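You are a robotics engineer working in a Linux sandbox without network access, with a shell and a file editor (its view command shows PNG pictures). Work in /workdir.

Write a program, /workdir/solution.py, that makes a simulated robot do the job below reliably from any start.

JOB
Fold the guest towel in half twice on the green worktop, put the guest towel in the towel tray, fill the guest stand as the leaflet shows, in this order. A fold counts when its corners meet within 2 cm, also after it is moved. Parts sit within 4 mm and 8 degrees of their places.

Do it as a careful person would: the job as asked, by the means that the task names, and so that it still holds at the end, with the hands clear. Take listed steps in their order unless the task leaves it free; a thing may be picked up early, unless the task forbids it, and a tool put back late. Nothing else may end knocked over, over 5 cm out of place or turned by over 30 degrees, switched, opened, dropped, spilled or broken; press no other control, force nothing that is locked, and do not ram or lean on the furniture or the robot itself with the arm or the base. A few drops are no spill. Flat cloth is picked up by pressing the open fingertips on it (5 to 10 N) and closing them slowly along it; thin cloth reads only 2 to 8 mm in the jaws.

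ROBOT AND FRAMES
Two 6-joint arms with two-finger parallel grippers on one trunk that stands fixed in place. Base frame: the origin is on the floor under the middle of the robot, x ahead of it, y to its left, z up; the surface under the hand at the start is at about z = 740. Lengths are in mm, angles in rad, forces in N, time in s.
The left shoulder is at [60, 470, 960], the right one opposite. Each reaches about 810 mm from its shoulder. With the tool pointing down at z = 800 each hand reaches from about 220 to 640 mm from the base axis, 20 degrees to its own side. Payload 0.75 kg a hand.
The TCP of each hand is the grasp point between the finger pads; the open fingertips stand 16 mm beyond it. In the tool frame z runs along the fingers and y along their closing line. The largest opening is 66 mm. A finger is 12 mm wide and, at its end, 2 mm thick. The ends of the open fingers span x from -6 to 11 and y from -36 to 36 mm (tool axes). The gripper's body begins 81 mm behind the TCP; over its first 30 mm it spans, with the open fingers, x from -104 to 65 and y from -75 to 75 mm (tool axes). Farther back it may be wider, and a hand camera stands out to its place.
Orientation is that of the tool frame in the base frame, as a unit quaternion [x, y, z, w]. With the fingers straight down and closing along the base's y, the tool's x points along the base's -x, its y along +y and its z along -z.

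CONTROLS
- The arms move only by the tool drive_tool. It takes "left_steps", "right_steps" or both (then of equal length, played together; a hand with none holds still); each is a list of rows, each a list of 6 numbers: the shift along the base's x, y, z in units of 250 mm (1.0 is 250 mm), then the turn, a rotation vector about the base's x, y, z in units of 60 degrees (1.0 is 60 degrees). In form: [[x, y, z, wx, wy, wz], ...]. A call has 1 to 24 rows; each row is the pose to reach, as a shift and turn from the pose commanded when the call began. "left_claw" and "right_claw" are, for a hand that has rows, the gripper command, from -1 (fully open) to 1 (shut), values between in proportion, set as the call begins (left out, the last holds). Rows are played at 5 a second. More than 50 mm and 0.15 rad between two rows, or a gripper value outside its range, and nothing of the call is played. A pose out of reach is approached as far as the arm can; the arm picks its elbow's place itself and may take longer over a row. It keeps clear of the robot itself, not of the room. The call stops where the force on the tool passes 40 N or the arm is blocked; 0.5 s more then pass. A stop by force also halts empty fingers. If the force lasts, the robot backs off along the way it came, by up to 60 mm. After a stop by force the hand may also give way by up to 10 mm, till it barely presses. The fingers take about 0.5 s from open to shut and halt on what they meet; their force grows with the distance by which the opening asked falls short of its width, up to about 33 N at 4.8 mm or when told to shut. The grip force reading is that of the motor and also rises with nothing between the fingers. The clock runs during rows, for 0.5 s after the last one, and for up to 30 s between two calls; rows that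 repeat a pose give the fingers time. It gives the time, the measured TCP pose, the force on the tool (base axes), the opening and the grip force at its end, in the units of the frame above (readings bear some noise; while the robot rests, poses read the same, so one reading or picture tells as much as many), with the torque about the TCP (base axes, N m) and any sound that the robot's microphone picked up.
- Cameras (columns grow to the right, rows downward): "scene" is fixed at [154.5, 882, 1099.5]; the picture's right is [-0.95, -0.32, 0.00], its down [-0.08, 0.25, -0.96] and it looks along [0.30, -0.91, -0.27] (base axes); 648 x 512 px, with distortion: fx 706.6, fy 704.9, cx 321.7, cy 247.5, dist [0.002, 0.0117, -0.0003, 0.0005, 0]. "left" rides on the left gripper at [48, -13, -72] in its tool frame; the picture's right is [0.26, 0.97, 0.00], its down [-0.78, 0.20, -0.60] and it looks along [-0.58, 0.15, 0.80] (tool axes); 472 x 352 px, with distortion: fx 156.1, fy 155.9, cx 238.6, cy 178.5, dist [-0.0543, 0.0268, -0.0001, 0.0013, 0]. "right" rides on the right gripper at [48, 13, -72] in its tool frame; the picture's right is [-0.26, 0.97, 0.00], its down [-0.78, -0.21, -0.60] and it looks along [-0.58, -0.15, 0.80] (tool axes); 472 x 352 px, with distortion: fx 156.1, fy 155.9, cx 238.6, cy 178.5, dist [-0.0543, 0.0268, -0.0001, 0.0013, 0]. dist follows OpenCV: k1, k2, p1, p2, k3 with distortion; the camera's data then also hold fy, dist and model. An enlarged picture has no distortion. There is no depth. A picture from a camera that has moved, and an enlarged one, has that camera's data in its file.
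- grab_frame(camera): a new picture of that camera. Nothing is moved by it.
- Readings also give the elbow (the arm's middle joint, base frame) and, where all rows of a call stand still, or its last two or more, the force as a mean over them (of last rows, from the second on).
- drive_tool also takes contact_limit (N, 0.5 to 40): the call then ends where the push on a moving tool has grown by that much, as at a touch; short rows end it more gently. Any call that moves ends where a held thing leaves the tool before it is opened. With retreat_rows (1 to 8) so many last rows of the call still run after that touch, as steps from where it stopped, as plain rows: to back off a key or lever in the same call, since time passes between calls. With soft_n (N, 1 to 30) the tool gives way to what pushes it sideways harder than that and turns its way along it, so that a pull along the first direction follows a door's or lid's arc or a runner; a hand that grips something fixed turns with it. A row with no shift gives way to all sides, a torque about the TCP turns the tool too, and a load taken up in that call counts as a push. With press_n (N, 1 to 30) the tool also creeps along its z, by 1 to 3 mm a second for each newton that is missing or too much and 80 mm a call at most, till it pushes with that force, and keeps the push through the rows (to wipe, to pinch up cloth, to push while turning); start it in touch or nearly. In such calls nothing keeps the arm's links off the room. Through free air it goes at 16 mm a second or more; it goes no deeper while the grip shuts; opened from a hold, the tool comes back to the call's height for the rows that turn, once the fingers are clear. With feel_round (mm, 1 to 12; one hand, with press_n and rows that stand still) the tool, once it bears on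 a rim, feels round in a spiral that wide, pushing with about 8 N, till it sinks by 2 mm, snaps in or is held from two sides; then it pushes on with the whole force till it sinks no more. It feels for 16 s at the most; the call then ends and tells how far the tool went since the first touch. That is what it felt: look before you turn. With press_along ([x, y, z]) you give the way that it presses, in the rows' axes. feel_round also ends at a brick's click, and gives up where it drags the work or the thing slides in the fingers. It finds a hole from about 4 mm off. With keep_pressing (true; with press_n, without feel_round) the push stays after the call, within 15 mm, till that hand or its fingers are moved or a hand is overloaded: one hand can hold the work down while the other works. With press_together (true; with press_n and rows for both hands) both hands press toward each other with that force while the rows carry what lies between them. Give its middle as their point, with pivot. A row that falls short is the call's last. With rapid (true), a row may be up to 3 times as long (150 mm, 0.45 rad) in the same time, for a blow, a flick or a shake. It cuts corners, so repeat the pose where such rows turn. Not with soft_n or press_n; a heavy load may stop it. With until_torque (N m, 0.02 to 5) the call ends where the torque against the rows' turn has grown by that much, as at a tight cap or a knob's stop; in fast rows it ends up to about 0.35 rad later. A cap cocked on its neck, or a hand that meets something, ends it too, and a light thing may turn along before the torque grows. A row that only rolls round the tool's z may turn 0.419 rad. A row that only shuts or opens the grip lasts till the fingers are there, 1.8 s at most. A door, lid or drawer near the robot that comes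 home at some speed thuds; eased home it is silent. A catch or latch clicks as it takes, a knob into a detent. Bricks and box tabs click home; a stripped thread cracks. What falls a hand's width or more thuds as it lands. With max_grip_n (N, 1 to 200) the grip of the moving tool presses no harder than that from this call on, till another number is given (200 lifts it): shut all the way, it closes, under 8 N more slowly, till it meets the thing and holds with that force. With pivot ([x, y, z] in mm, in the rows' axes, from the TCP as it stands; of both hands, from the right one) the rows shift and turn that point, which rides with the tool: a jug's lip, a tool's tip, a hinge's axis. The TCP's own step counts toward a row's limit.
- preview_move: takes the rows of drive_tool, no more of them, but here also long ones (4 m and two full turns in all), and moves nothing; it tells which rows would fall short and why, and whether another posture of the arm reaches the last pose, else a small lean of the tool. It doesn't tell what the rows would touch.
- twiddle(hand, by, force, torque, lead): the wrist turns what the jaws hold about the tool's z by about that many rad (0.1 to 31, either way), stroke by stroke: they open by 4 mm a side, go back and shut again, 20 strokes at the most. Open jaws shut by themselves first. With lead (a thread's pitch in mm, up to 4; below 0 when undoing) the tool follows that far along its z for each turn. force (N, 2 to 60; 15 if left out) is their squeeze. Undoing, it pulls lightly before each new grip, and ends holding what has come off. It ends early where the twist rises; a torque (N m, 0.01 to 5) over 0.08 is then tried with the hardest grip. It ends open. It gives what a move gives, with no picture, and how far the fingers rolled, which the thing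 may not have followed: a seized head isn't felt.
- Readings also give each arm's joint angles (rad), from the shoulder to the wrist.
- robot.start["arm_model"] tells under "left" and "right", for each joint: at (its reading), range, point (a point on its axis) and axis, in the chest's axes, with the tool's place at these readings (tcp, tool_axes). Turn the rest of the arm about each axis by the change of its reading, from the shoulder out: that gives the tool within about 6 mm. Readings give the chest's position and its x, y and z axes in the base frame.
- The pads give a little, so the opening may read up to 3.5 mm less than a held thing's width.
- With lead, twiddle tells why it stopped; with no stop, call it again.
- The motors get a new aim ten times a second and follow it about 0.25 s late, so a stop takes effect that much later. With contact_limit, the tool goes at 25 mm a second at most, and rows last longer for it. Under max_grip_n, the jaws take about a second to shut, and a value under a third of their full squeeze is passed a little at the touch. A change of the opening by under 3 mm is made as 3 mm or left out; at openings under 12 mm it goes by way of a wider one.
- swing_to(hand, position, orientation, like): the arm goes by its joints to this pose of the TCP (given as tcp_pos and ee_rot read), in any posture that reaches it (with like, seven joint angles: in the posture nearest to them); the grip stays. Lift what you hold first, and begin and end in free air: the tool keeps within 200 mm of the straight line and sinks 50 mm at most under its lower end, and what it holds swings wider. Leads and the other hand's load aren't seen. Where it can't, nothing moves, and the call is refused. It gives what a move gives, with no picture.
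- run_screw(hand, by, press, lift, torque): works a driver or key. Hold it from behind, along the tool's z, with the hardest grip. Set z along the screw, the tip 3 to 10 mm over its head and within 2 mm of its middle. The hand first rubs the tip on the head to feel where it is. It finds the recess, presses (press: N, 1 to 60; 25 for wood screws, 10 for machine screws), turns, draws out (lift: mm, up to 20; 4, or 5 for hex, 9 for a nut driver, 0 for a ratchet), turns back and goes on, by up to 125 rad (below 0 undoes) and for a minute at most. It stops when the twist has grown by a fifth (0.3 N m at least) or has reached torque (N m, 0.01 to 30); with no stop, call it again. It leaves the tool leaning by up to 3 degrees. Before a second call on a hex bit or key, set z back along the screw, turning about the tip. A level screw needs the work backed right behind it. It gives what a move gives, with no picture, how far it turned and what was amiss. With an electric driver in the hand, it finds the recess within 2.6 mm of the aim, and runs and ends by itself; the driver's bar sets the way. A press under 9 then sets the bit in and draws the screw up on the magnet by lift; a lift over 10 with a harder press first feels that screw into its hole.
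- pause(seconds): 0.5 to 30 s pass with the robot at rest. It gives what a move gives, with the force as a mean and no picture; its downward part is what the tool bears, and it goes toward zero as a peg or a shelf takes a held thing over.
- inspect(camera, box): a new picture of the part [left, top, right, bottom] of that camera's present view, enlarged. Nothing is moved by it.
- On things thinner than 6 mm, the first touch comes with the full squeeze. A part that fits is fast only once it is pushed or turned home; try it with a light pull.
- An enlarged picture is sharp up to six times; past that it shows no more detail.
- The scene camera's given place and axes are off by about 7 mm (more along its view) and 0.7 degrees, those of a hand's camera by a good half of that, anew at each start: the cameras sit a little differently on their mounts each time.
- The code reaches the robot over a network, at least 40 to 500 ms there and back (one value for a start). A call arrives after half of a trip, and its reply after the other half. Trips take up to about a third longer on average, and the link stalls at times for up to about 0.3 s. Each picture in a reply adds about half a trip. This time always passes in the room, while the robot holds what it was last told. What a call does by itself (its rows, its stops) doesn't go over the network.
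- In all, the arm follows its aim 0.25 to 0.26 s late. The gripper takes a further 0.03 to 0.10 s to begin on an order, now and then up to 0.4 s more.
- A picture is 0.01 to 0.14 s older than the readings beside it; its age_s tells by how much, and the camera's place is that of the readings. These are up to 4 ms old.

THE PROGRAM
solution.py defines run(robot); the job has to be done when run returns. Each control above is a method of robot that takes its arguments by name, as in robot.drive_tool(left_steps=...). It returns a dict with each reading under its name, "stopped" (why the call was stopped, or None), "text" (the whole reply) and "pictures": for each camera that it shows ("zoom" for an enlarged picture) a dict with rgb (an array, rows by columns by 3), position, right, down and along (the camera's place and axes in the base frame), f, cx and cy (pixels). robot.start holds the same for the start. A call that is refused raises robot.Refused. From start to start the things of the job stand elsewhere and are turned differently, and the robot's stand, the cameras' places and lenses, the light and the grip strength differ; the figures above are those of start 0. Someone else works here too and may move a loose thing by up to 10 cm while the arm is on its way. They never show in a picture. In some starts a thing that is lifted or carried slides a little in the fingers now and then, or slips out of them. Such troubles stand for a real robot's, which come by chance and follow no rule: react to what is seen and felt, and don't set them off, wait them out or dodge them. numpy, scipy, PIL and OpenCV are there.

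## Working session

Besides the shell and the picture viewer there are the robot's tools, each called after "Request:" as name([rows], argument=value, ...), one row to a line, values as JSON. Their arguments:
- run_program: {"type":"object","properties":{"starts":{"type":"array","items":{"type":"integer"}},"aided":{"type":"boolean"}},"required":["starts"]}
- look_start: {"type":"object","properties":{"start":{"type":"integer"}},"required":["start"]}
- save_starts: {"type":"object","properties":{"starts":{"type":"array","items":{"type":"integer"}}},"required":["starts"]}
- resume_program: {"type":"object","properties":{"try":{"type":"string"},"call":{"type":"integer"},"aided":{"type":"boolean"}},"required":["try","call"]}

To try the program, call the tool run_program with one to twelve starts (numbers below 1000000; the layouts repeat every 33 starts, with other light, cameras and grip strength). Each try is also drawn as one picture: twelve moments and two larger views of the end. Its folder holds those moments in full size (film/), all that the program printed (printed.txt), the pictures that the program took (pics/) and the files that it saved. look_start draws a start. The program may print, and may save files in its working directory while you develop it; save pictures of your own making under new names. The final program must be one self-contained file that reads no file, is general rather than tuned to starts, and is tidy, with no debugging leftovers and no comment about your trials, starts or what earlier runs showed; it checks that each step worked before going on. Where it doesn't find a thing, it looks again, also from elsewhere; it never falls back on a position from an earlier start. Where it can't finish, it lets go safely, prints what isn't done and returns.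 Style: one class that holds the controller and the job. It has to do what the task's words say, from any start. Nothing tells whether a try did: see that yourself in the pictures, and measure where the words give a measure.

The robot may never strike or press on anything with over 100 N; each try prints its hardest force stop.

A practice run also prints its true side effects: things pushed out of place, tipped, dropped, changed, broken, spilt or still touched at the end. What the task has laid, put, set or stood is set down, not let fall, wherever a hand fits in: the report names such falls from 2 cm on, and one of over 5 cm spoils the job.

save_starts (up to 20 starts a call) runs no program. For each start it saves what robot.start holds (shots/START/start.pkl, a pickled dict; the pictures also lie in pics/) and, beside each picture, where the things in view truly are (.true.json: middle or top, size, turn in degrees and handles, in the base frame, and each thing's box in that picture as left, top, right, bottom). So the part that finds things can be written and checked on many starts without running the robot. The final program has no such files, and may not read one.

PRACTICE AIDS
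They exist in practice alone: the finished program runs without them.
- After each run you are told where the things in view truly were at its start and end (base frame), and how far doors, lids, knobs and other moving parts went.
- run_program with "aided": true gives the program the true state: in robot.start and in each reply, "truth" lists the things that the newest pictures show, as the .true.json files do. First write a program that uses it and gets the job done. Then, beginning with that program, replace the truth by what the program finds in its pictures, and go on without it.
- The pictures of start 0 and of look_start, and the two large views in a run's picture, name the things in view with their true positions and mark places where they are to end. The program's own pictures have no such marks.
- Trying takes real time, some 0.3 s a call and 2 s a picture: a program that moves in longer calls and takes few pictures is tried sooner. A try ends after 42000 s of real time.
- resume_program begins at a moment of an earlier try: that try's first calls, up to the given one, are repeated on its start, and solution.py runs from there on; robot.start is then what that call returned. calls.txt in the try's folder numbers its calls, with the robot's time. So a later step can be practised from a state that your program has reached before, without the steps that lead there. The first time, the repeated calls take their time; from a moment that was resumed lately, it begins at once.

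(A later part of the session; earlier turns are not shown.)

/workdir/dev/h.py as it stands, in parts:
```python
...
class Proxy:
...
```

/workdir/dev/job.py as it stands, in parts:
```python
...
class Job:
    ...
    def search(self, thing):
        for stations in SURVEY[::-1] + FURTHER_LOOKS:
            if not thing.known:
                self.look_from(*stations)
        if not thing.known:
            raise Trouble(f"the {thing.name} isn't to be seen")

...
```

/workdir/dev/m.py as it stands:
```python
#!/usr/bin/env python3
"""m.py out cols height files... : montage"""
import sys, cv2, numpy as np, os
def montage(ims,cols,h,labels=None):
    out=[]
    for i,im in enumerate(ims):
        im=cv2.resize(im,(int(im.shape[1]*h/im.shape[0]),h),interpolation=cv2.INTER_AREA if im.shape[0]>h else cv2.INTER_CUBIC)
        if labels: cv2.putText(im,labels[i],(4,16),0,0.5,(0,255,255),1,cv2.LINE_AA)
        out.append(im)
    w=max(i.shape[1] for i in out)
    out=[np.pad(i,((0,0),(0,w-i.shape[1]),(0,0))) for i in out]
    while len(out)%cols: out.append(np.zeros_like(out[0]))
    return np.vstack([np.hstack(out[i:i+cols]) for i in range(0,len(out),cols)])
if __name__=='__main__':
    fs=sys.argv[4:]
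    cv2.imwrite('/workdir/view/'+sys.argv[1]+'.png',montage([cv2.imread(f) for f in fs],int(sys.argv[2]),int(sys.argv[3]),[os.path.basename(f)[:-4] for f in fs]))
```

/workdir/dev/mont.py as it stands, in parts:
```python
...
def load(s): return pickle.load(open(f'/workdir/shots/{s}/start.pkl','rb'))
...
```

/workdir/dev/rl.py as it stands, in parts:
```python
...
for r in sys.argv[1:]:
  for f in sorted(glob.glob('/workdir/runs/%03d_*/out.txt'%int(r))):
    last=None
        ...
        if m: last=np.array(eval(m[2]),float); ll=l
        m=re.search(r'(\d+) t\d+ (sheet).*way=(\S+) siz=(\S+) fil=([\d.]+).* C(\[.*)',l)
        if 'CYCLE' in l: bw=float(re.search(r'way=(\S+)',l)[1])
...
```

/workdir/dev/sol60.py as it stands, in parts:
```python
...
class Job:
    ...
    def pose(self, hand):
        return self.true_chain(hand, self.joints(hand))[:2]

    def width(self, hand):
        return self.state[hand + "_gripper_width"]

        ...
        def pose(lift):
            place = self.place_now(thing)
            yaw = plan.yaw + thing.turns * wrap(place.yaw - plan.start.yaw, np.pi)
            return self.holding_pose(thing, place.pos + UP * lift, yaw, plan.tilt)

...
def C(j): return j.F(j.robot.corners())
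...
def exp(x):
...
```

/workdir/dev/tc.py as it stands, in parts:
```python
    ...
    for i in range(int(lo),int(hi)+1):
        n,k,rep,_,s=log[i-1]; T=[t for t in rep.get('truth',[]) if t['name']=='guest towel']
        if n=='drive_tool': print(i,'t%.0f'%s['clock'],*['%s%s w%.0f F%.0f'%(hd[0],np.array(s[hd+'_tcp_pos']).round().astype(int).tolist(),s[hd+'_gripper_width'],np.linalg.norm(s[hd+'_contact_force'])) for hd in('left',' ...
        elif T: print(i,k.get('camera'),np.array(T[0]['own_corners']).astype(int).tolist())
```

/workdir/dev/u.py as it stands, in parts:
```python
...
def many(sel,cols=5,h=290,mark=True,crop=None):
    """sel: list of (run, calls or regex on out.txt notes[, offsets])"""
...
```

View /workdir/view/a.png

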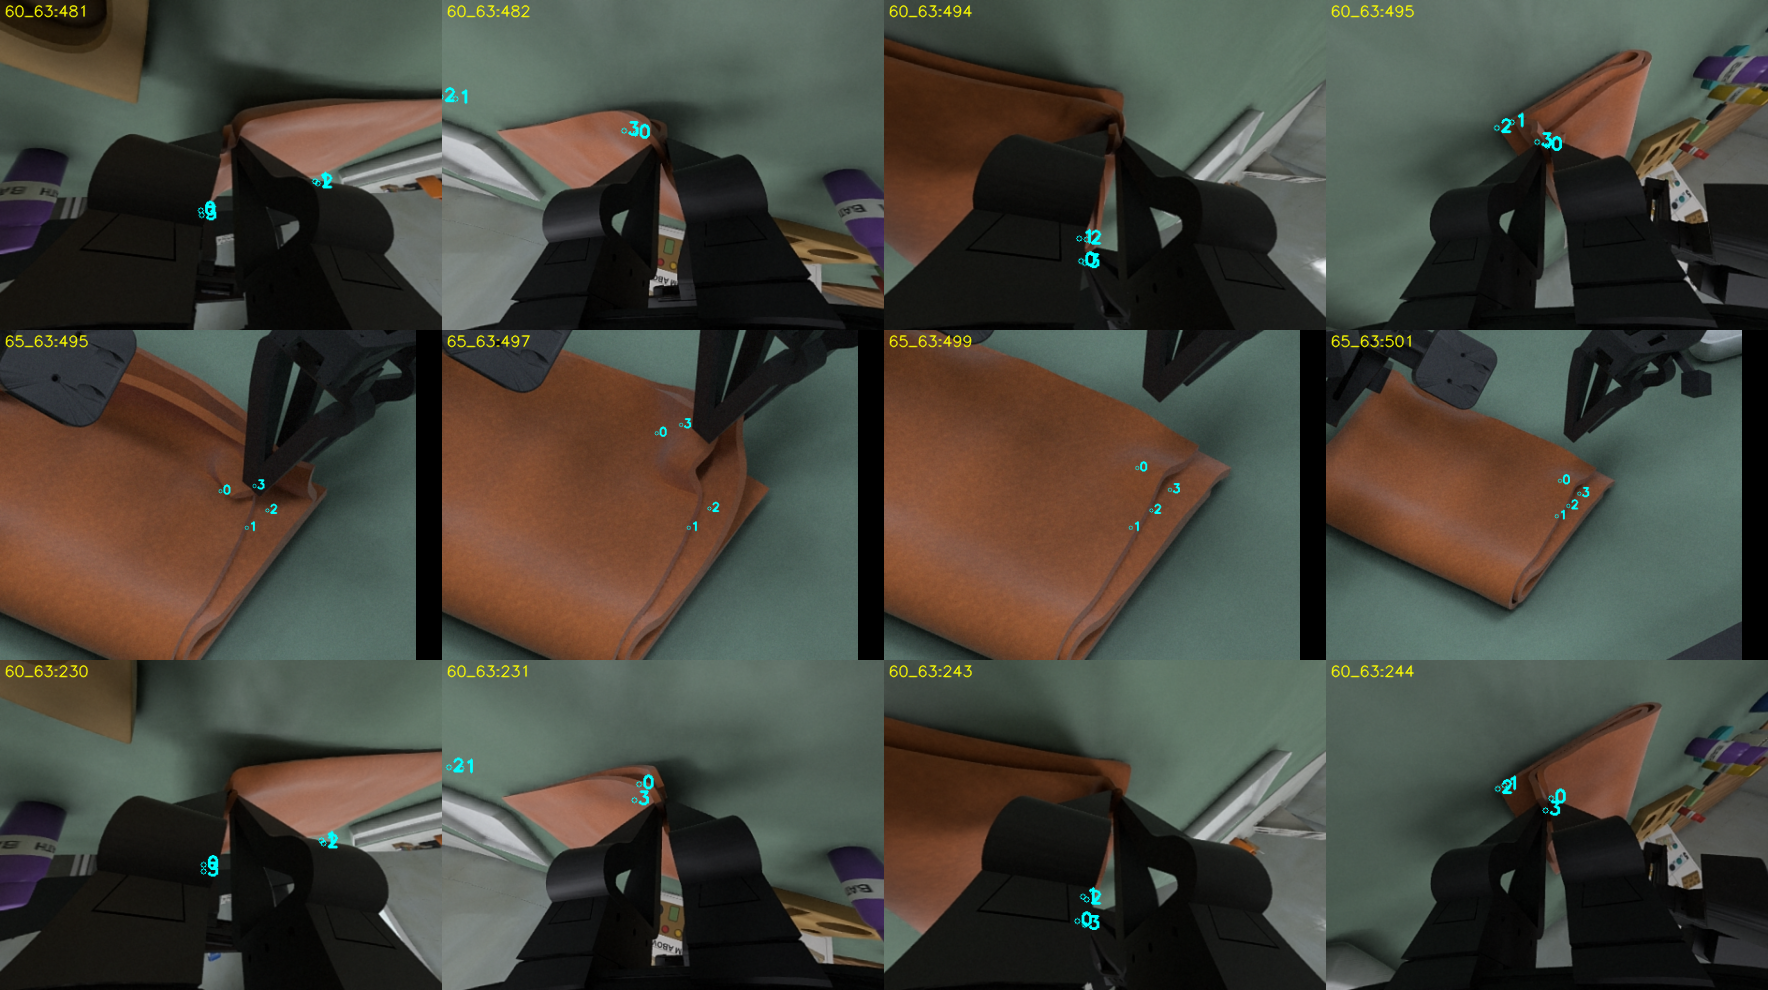

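```bash
cd /workdir/dev; cat tc.py | head -20; cat > bt.py <<'E'
import sys,re,glob,numpy as np,pickle
from u import *
rows=[]
for r in sys.argv[1:]:
  for f in sorted(glob.glob('/workdir/runs/%03d_*/out.txt'%int(r))):
    name=f.split('/')[-2][1:].replace('start',''); st,log=pickle.load(open(f.replace('out.txt','log.pkl'),'rb'))
    def tip(c,h='right'):
        s=log[c-1][4]; R=Rot.from_quat(s[h+'_ee_rot']).as_matrix(); return np.array(s[h+'_tcp_pos'])+16*R[:,2]
    def cor(c):
        for l in log[c-1::-1]:
            for t in l[2].get('truth') or []:
                if t['name']=='guest towel': return np.array(t['own_corners'])
    D={}
    for l in open(f):
        m=re.search(r'^(\d+) t\d+ (\w+)',l)
        if not m: continue
        c=int(m[1]); 
        if m[2]=='back' and D.get('back',0)>D.get('hang',0): continue
        D[m[2]]=c
        if m[2]=='sheet' and np.ptp(cor(c)[:,:2],axis=0).max()<100 and 'end' in D:
            w=float(re.search(r'way=(\S+)',l)[1])-np.pi/2; a=np.array([np.cos(w),np.sin(w),0])
            o=np.argsort(cor(D['end'])[:,2]); F=cor(c)[o]; o[2:]=o[2:][np.argsort(F[2:,2])]; F=cor(c)[o]
            free=(cor(D['hang'])[o[:2]]-tip(D['hang']))@a
            fin=(F-tip(D['end']))@a
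            print(name,c,'hang z%.0f'%(tip(D['hang'])[2]-740),'free',free.round(),'slid',((cor(D['back'])-cor(D['hang']))[o[1]]@a).round(),'end z%.0f'%(tip(D['end'])[2]-740),'fin',fin.round(),'w',log[D['hang']-1][4]['right_gripper_width'])
            rows.append(np.r_[free,fin,tip(D['hang'])[2]]); D={}
R=np.array(rows); print(np.corrcoef(R.T).round(2)); print(R.std(0))
E
python3 bt.py 55 60
```

```text
import pickle,h,sys,numpy as np
for a in sys.argv[1:]:
    r,lo,hi=a.split(':'); st,log=pickle.load(open(h.rundir(r)+'/log.pkl','rb')); print(r)
    for i in range(int(lo),int(hi)+1):
        n,k,rep,_,s=log[i-1]; T=[t for t in rep.get('truth',[]) if t['name']=='guest towel']
        if n=='drive_tool': print(i,'t%.0f'%s['clock'],*['%s%s w%.0f F%.0f'%(hd[0],np.array(s[hd+'_tcp_pos']).round().astype(int).tolist(),s[hd+'_gripper_width'],np.linalg.norm(s[hd+'_contact_force'])) for hd in('left','right')])
        elif T: print(i,k.get('camera'),np.array(T[0]['own_corners']).astype(int).tolist())
55_35 245 hang z152 free [178. 187.] slid -5.0 end z31 fin [12. 20. 15.  6.] w 3.1
55_36 281 hang z151 free [187. 190.] slid -1.0 end z23 fin [25. 30. 21.  8.] w 5.2
55_37 462 hang z148 free [178. 186.] slid 0.0 end z29 fin [21. 28. 21. 10.] w 3.9
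55_46 339 hang z145 free [169. 177.] slid -5.0 end z28 fin [17. 24. 19. 12.] w 4.3
60_48 224 hang z157 free [176. 186.] slid 0.0 end z24 fin [21. 31. 39. 31.] w 4.4
60_48 495 hang z155 free [180. 184.] slid -2.0 end z25 fin [24. 27. 36. 28.] w 3.7
60_56 475 hang z150 free [180. 181.] slid -5.0 end z26 fin [25. 27. 23. 14.] w 5.5
60_58 222 hang z150 free [176. 183.] slid 0.0 end z32 fin [13. 21. 25. 12.] w 3.7
60_58 522 hang z154 free [172. 182.] slid -4.0 end z31 fin [ 5. 16. 20. 17.] w 6.5
60_63 250 hang z153 free [204. 208.] slid 0.0 end z25 fin [20. 24. 26. 10.] w 3.8
60_63 501 hang z147 free [196. 206.] slid 0.0 end z24 fin [16. 27. 41. 37.] w 6.2
60_64 259 hang z151 free [191. 195.] slid 0.0 end z35 fin [14. 19. 17.  3.] w 4.0
60_78 262 hang z150 free [171. 182.] slid -3.0 end z28 fin [13. 23. 21. 13.] w 4.0
60_78 437 hang z147 free [164. 166.] slid -3.0 end z27 fin [20. 22. 34. 28.] w 5.8
60_78 771 hang z149 free [183. 187.] slid -2.0 end z28 fin [19. 25. 25. 12.] w 4.2
[[ 1.    0.95  0.23  0.21  0.11 -0.1   0.15]
 [ 0.95  1.    0.04  0.16  0.1  -0.06  0.18]
 [ 0.23  0.04  1.    0.85  0.37  0.17 -0.  ]
 [ 0.21  0.16  0.85  1.    0.47  0.33  0.07]
 [ 0.11  0.1   0.37  0.47  1.    0.94  0.15]
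 [-0.1  -0.06  0.17  0.33  0.94  1.    0.07]
 [ 0.15  0.18 -0.    0.07  0.15  0.07  1.  ]]
[10.2  10.11  5.52  4.    7.75  9.73  2.99]
```

```bash
cd /workdir/dev; python3 - <<'E'
s=open('bt.py').read()
s=s.replace("            print(name,c,'hang z","""            p=D['pressed']; e=(cor(p)[o[2:]]-tip(p))@a
            print(name,c,'l2-l1 %3d l3-l1 %3d'%(fin[2]-fin[1],fin[3]-fin[1]),'edge at press',e.round(),'adv',[int(round((tip(p+k)-tip(p))@a)) for k in range(1,5)],'z',[int(round(tip(p+k)[2]-740)) for k in range(0,5)],'w',[int(log[p+k-1][4]['right_gripper_width']) for k in range(1,6)],'stop' if any(log[p+k][2].get('stopped') for k in range(4)) else '')
            if 0: print(name,c,'hang z""").replace("print(np.corrcoef(R.T).round(2)); print(R.std(0))","")
open('bt2.py','w').write(s)
E
python3 bt2.py 60; python3 -c "
from u import *
many([('60_48',[205,476]),('60_63',[482]),('60_78',[418]),('60_48',[218,489]),('60_63',[495]),('60_78',[431]),('60_78',[243]),('60_56',[456]),('60_64',[240]),('60_58',[203]),('60_78',[256]),('60_56',[469]),('60_64',[253]),('60_58',[216])],4,300)"
```

```text
60_48 224 l2-l1   7 l3-l1   0 edge at press [ 7. -8.] adv [-1, -1, 3, 6] z [13, 12, 10, 9, 9] w [35, 24, 12, 6, 4] 
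60_48 495 l2-l1   8 l3-l1   1 edge at press [ 9. -7.] adv [-1, -1, 6, 4] z [13, 12, 11, 10, 10] w [35, 26, 13, 6, 3] stop
60_56 475 l2-l1  -4 l3-l1 -12 edge at press [ -6. -14.] adv [-2, 0, 3, 1] z [11, 9, 8, 7, 8] w [34, 24, 14, 6, 5] stop
60_58 222 l2-l1   3 l3-l1  -8 edge at press [ -4. -16.] adv [-2, -1, 2, 7] z [9, 8, 7, 5, 7] w [35, 26, 13, 3, 3] 
60_58 522 l2-l1   4 l3-l1   0 edge at press [ -3. -19.] adv [1, 0, 6, 8] z [9, 8, 7, 5, 5] w [35, 25, 13, 7, 6] 
60_63 250 l2-l1   1 l3-l1 -14 edge at press [13.  5.] adv [-1, -1, 4, 8] z [8, 7, 6, 4, 5] w [35, 25, 12, 4, 4] 
60_63 501 l2-l1  13 l3-l1  10 edge at press [13.  2.] adv [-1, -1, 4, 3] z [9, 7, 6, 5, 6] w [35, 25, 14, 6, 6] stop
60_64 259 l2-l1  -2 l3-l1 -15 edge at press [ 8. -2.] adv [-2, -2, 2, -2] z [6, 5, 4, 3, 4] w [35, 25, 14, 8, 4] stop
60_78 262 l2-l1  -2 l3-l1  -9 edge at press [  5. -11.] adv [-1, -1, 5, 4] z [9, 8, 7, 6, 7] w [35, 25, 12, 4, 4] stop
60_78 437 l2-l1  11 l3-l1   5 edge at press [ -7. -15.] adv [-1, -1, 5, 7] z [10, 8, 7, 5, 6] w [35, 25, 12, 6, 5] 
60_78 771 l2-l1   0 l3-l1 -12 edge at press [  2. -11.] adv [-2, -1, 3, 1] z [9, 8, 7, 6, 7] w [35, 26, 14, 7, 4] stop
```

View /workdir/view/a.png

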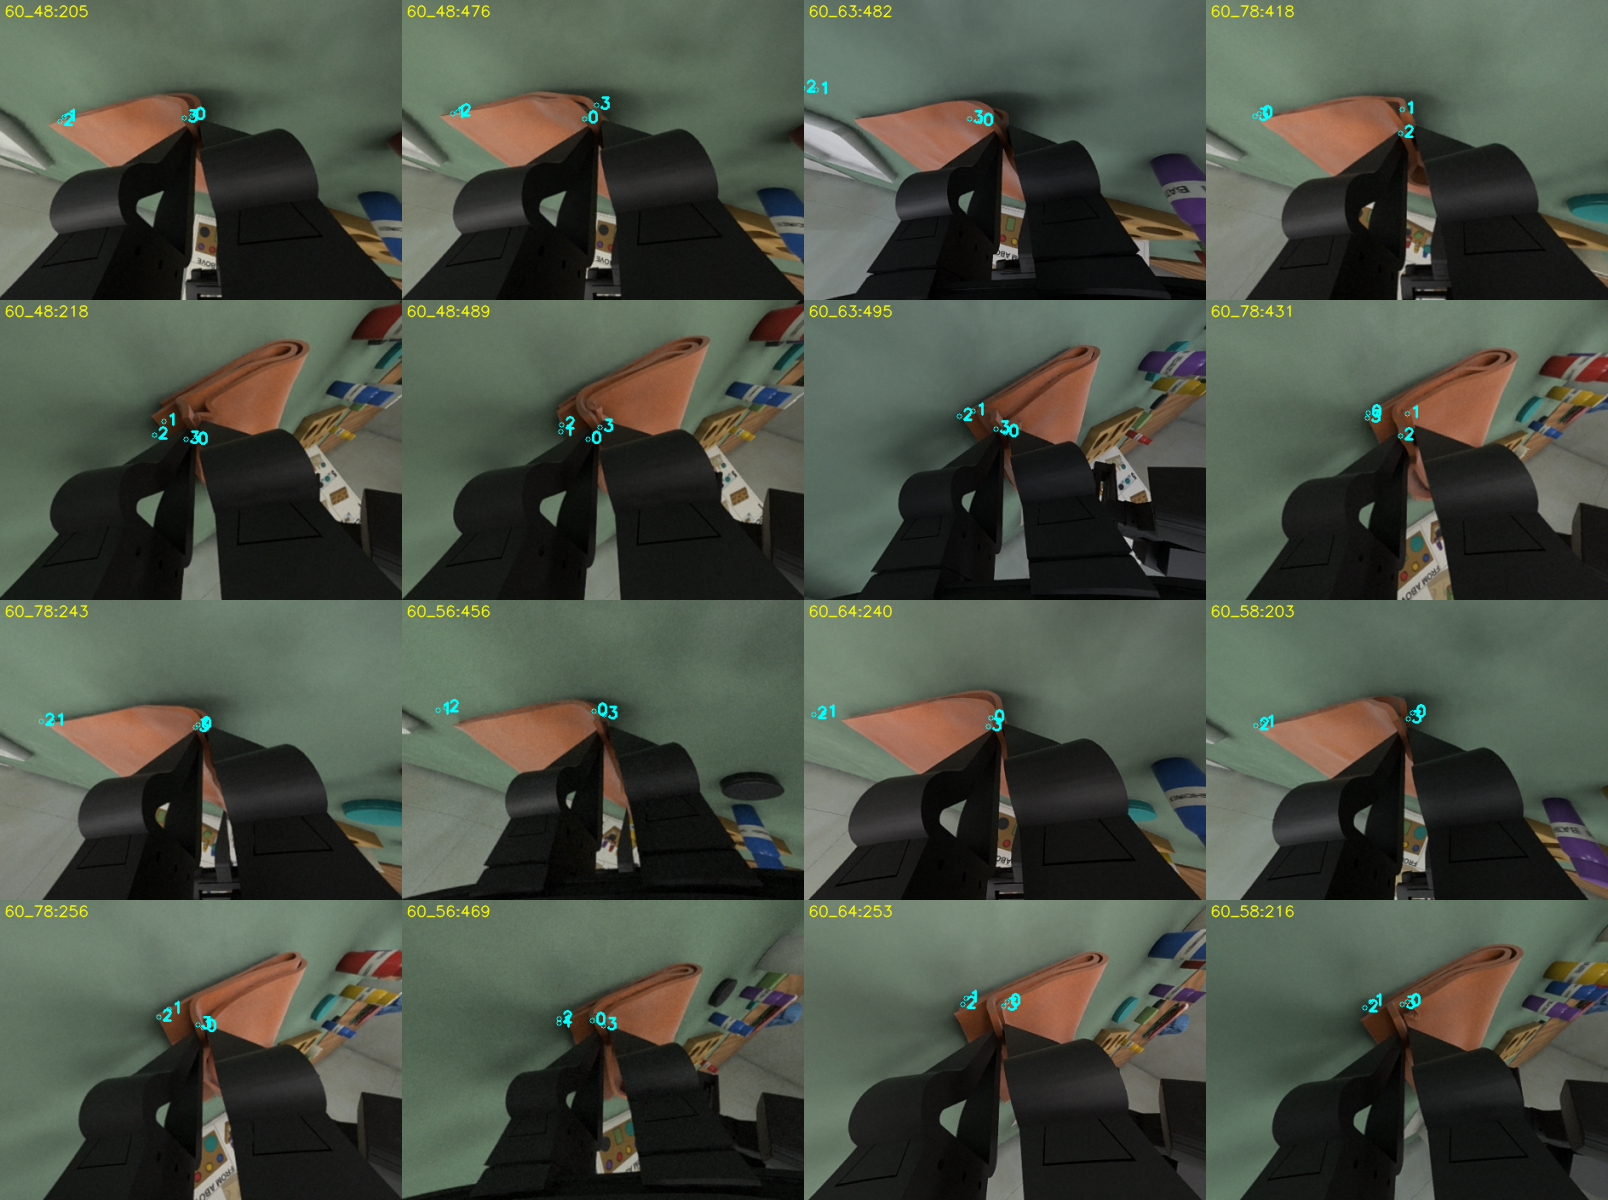

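```bash
cd /workdir/dev; cat > bt3.py <<'E'
import sys,importlib.util,io,contextlib,pickle,h,os,numpy as np
def take(sol,run):
    sp=importlib.util.spec_from_file_location('sol',sol); S=importlib.util.module_from_spec(sp); sp.loader.exec_module(S)
    x=h.Proxy(None,run); out=[]; n0=S.notes
    def notes(j,*a):
        n0(j,*a); n=j.note
        def note(tag,*a,**k):
            n(tag,*a,**k)
            if tag in('hang','back','end','sheet','hover','pressed','pinched','stowed','close'):
                import copy
                out.append(dict(tag=tag,call=len(x.log),a=copy.deepcopy([vars(b) if isinstance(b,S.Bag) else b for b in a]),C=S.C(j),pose={hd:j.pose(hd) for hd in S.HANDS},w={hd:j.width(hd) for hd in S.HANDS},bench=dict(vars(j.bench)),ol=list(ols[-2:])))
        j.note=note
        st=j.see_towel
        def see(hand,*a):
            o=st(hand,*a); ols.append(None if o is None else dict(hand=hand,points=o.points,clear=o.clear,call=len(x.log))); return o
        j.see_towel=see
    ols=[]; S.notes=notes
    with contextlib.redirect_stdout(io.StringIO()):
        try: S.exp(x)
        except h.EndOfLog: pass
    pickle.dump(out,open(f'/workdir/dev/snaps/bt_{run}.pkl','wb')); print(run,len(out),len(x.log))
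for r in sys.argv[2:]: take(sys.argv[1],r)
E
(python3 bt3.py sol60.py 60_48 60_56 60_58 60_63 60_64 2>&1 | tail) & (python3 bt3.py sol60.py 60_78;  python3 bt3.py sol55.py 55_35 55_36 55_37 55_46) 2>&1 | tail; wait
```

```text
60_48 42 497
60_56 36 477
60_58 44 524
60_63 40 503
60_64 24 387
60_78 64 773
55_35 24 552
55_36 25 554
55_37 30 690
55_46 28 594
```

```bash
cd /workdir/dev; cat > bt4.py <<'E'
import pickle,glob,numpy as np
np.set_printoptions(suppress=True,precision=1,linewidth=200)
rows=[]
for f in sorted(glob.glob('snaps/bt_*.pkl')):
    D={}
    for n in pickle.load(open(f,'rb')):
        if n['tag']=='back' and 'back' in D: D['back2']=n; continue
        if n['tag']=='hang': D.pop('back',0)
        D[n['tag']]=n
        if n['tag']=='sheet' and np.ptp(n['C'][:,:2],axis=0).max()<100 and 'end' in D:
            tip=lambda k,h='right':D[k]['pose'][h][0]+16*D[k]['pose'][h][1][:,2]
            w=n['a'][0]['way']-np.pi/2; a=np.array([np.cos(w),np.sin(w),0])
            o=np.argsort(D['end']['C'][:,2]); F=n['C'][o]; o[2:]=o[2:][np.argsort(F[2:,2])]; F=n['C'][o]
            free=(D['hang']['C'][o[:2]]-tip('hang'))@a; z=tip('hang')[2]-740
            seen=D['back2']['a'][0][0]; seen=D['back']['a'][0][0] if seen is None else seen
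            fin=(F-tip('end'))@a; e=(D['pressed']['C'][o[2:]]-tip('pressed'))@a
            sf=(seen-tip('hang'))@a
            print(f[9:-4],n['call'],'dr',D['hang']['a'][0],'z%.0f'%z,'lean%5.2f'%(D['hang']['pose']['right'][1][:,2]@a),'free',np.hypot(free,z).round(),'seen %.0f'%np.hypot(sf,z),'err%3.0f'%((seen-F[1])@a),'| press',e.round(),'| fin',fin.round(),'z%.0f'%(tip('end')[2]-740),'w',D['hang']['w']['right'])
            rows.append(np.r_[np.hypot(free,z),np.hypot(sf,z),e,D['hang']['w']['right'],fin]); D={}
R=np.array(rows); np.set_printoptions(precision=2);print(np.corrcoef(R.T)[-2:]); print(R.mean(0),R.std(0))
E
python3 bt4.py
```

```text
55_35 245 dr 140 z151 lean-0.03 free [232. 239.] seen 234 err  2 | press [  4. -10.] | fin [20. 28. 23. 14.] z27 w 3.1
55_36 281 dr 130 z149 lean-0.04 free [233. 236.] seen 236 err  4 | press [ -2. -12.] | fin [22. 27. 18.  5.] z27 w 5.2
55_37 462 dr 130 z148 lean-0.01 free [231. 238.] seen 237 err -3 | press [ -2. -14.] | fin [25. 32. 25. 14.] z27 w 3.9
55_46 339 dr 150 z145 lean-0.02 free [231. 237.] seen 234 err  3 | press [ -1. -12.] | fin [20. 27. 23. 16.] z26 w 4.3
60_48 224 dr 120 z151 lean-0.01 free [230. 238.] seen 237 err -0 | press [  2. -13.] | fin [15. 25. 33. 25.] z27 w 4.4
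60_48 495 dr 120 z150 lean-0.03 free [232. 235.] seen 235 err  3 | press [  4. -11.] | fin [19. 22. 31. 23.] z27 w 3.7
60_56 475 dr 140 z149 lean-0.04 free [235. 235.] seen 231 err -0 | press [ -5. -13.] | fin [25. 27. 23. 14.] z27 w 5.5
60_58 222 dr 130 z148 lean-0.01 free [234. 240.] seen 240 err -2 | press [  1. -11.] | fin [20. 27. 31. 18.] z26 w 3.7
60_58 522 dr 130 z152 lean-0.02 free [233. 241.] seen 238 err  0 | press [  2. -14.] | fin [12. 24. 28. 24.] z26 w 6.5
60_63 250 dr 120 z150 lean-0.02 free [240. 244.] seen 243 err -0 | press [ -5. -13.] | fin [20. 24. 26. 10.] z27 w 3.8
60_63 501 dr 120 z144 lean 0.00 free [232. 239.] seen 238 err -3 | press [ -4. -15.] | fin [15. 25. 39. 36.] z27 w 6.2
60_64 259 dr 120 z147 lean-0.03 free [234. 238.] seen 238 err  2 | press [ -1. -11.] | fin [19. 24. 22.  9.] z29 w 4.0
60_78 262 dr 140 z149 lean-0.04 free [226. 234.] seen 231 err  2 | press [  3. -13.] | fin [15. 26. 23. 16.] z27 w 4.0
60_78 437 dr 140 z145 lean-0.00 free [218. 219.] seen 219 err -1 | press [ -8. -16.] | fin [22. 24. 36. 30.] z27 w 5.8
60_78 771 dr 140 z148 lean-0.02 free [234. 238.] seen 236 err -1 | press [ -0. -12.] | fin [20. 26. 27. 14.] z27 w 4.2
[[-0.35 -0.25 -0.18 -0.16 -0.52  0.36 -0.38 -0.35  1.    0.92]
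 [-0.49 -0.3  -0.3  -0.06 -0.55  0.51 -0.5  -0.33  0.92  1.  ]]
[231.68 236.65 235.03  -0.93 -12.71   4.55  19.21  25.93  27.04  17.74] [4.69 5.19 5.27 3.59 1.67 0.99 3.49 2.38 5.65 8.18]
```

```bash
cd /workdir/dev; python3 fs.py 55 52 | cut -c1-200; grep -n "CELL\|^CLOTH\|^INSET\|TOWEL_TRIES" ../src/00_head.py | head; cat o3.py j1.py
```

```text
55_35:208 [202,294] L[-8,-13,4] R[-3,-8,6] | sh:245 [205,142] [[-2,-9],[-9,-4],[0,6]] z23 | st:273 [200,144] [[6,0],[3,-12],[-9,-10]] z17
55_36:244 [200,299] L[0,-10,6] R[4,-7,12] | sh:281 [209,145] [[3,-5],[-5,4],[-4,18]] z20 | st:309 [204,143] [[8,4],[1,3],[-13,3]] z20
55_37:426 [205,299] L[-8,-11,2] R[-5,-9,6] | sh:462 [209,141] [[-5,-8],[-6,0],[3,11]] z18 | st:490 [202,148] [[12,-4],[6,-6],[-5,0]] z17
55_46:303 [202,298] L[0,-11,12] R[-2,-9,5] | sh:339 [207,143] [[-3,-8],[-4,-3],[0,4]] z19 | st:367 [201,142] [[10,1],[6,-1],[-5,-1]] z19
52_38:304 [207,310] L[-2,-15,7] R[12,-11,7] | sh:337 [211,145] [[4,-10],[1,-6],[5,5]] z19 | sh:359 [211,144] [[4,-10],[1,-6],[5,5]] z19 | st:386 [203,148] [[14,8],[13,2],[2,3]] z17
52_40:396 [196,284] L[2,-14,6] R[4,-5,8] | sh:429 [203,143] [[4,-2],[6,-3],[7,18]] z19 | sh:593 [205,143] [[4,-2],[5,-2],[6,19]] z19 | st:621 [201,145] [[1,1],[3,1],[-17,2]] z18
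52_43:320 [204,297] L[-3,-12,3] R[0,-9,5] | sh:353 [207,145] [[0,-10],[1,-6],[7,6]] z19 | sh:569 [216,155] [[1,-10],[1,-6],[7,6]] z19
52_51:279 [201,302] L[-3,-15,6] R[2,-10,6] | sh:313 [215,140] [[0,-8],[16,-5],[20,6]] z20
fold1 [[-2.7, -12.6, 5.8], [1.4, -8.5, 6.9]] [[3.3, 1.8, 2.9], [5.0, 1.8, 2.1]]
fold2 [[0.7, -7.4, 5.8], [0.8, -3.2, 12.4], [5.1, 9.5, 19.5]] [[2.9, 2.9, 0.8], [6.5, 3.1, 0.8], [5.8, 5.6, 1.2]]
17:CLOTH = TABLE + 4.0            # height of the towel lying flat
23:TOWEL_TRIES = 5
24:INSET = 22.0                   # from a corner to where the fingers take a hem
56:MAP_CORNER, MAP_SHAPE, CELL = np.array([90.0, -900.0]), (400, 840), 2.0
57:MAP_POINTS = np.indices(MAP_SHAPE).transpose(1, 2, 0) * CELL + MAP_CORNER
138:    return (np.asarray(points)[..., :2] - MAP_CORNER) / CELL
142:    return np.asarray(cells) * CELL + MAP_CORNER
def exp(x):
    j=begin(x); notes(j)
    def cycle():
        j.bench=j.choose_bench(); j.clear_bench(); print('CYCLE {}',fmt(j.bench))
        pack=j.second_fold(j.first_fold(j.open_out())); j.measure_fold(pack,QUARTERED,(99,99))
    for k in range(3):
        if j.state['clock']>620: break
        if not j.persist(cycle,1): j.persist(j.free_hands,2); j.survey()
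        j.rest(*HANDS)
def exp(x):
    import h as H
    j=Job(x); x.job=j; notes(j); ready=j.get_ready; fill=j.fill_stand
    def get_ready(): ready(); j.F=H.frame(j) if 'truth' in x.start else None
    j.get_ready=get_ready; j.run()
```

```bash
cd /workdir/dev; grep -n "self.close_fold(foot, \|take_hem(left_edge" sol52.py sol55.py sol60.py | cut -c1-190; grep -h -B0 "variant\|OFF twice" ../runs/05[0-9]*/out.txt ../runs/04[0-9]*/out.txt | grep -B1 "OFF twice" | cut -c1-170; grep -E "pinched" ../runs/05[25]_start*/out.txt | grep -E 'l[0-9.]+\{\} ' | cut -c8-200
```

```text
sol52.py:1777:        foot = self.close_fold(foot, 1, roll=0.5, height=18, bite=22, aside=-10, looks=2)
sol52.py:1787:        edge = self.take_hem(left_edge, 50, 0.3, 0.4, scoop=((40, 4), (28, 2)))
sol52.py:1797:        foot = self.close_fold(foot, -1, roll=-0.5, height=26, bite=29, aside=0, looks=1)
sol55.py:1787:        self.close_fold(foot, 1, roll=0.5, height=18, bite=22, aside=-8, seers=HANDS)
sol55.py:1797:        edge = self.take_hem(left_edge, 44, 0.3, (0.45, 0.2), scoop=((36, 4), (26, 5), (14, 5)))
sol55.py:1807:        self.close_fold(foot, -1, roll=-0.5, height=26, bite=29, aside=-2, seers=["right"])
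sol60.py:1820:        self.close_fold(foot, 1, roll=0.5, height=18, bite=22, aside=-8, seers=HANDS)
sol60.py:1830:        edge = self.take_hem(left_edge, 44, 0.3, (0.45, 0.2), scoop=((36, 4), (26, 5), (14, 5)))
sol60.py:1840:        self.close_fold(foot, -1, roll=-0.5, height=26, bite=23, aside=-1, seers=["right"])
342 t483 OFF twice e13 [[5,1],[1,0],[-8,3]] z [3,8,14,24] mean [-8.0,4.0] [150,204]
--
--
339 t465 OFF twice e9 [[10,3],[4,0],[1,4]] z [3,8,15,23] [211,141]
--
--
339 t465 OFF twice e12 [[11,4],[2,-5],[0,1]] z [3,8,15,23] [210,143]
--
--
346 t495 OFF twice e16 [[-16,3],[-13,-3],[-16,-3]] z [3,3,14,22] mean [14,0] [153,201]
--
345 t491 OFF twice e20 [[2,-9],[9,0],[-11,-1]] z [3,8,16,30] mean [-12,4.0] [154,201]
--
343 t482 OFF twice e25 [[-26,-2],[-9,-5],[-9,-6]] z [3,3,11,23] mean [11,0] [152,198]
--
330 t477 OFF twice e21 [[8,5],[0,9],[-12,13]] z [3,8,20,24] mean [-9.0,9.0] [152,197]
/052_start38/out.txt:319 t481 pinched  l9.5{} r4.2{1:[15,-2,-4],2:[16,1,4]}
/052_start40/out.txt:411 t634 pinched  l4.1{} r4.1{1:[5,-1,-6],2:[18,-1,6]}
/052_start43/out.txt:335 t547 pinched  l6.0{} r5.8{0:[13,-3,1],3:[12,-6,-4]}
/052_start51/out.txt:295 t432 pinched  l5.1{} r3.8{1:[13,0,4],2:[14,-3,-1]}
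/055_start35/out.txt:226 t381 pinched  l6.6{} r3.1{0:[12,-0,6],3:[17,-1,-4]}
/055_start36/out.txt:262 t438 pinched  l8.1{} r5.5{0:[20,2,8],3:[16,-2,-1]}
/055_start37/out.txt:443 t723 pinched  l8.8{} r3.9{0:[14,-0,13],3:[18,-1,-2]}
/055_start46/out.txt:320 t476 pinched  l7.6{} r4.3{0:[15,-3,0],3:[16,1,5]}
```

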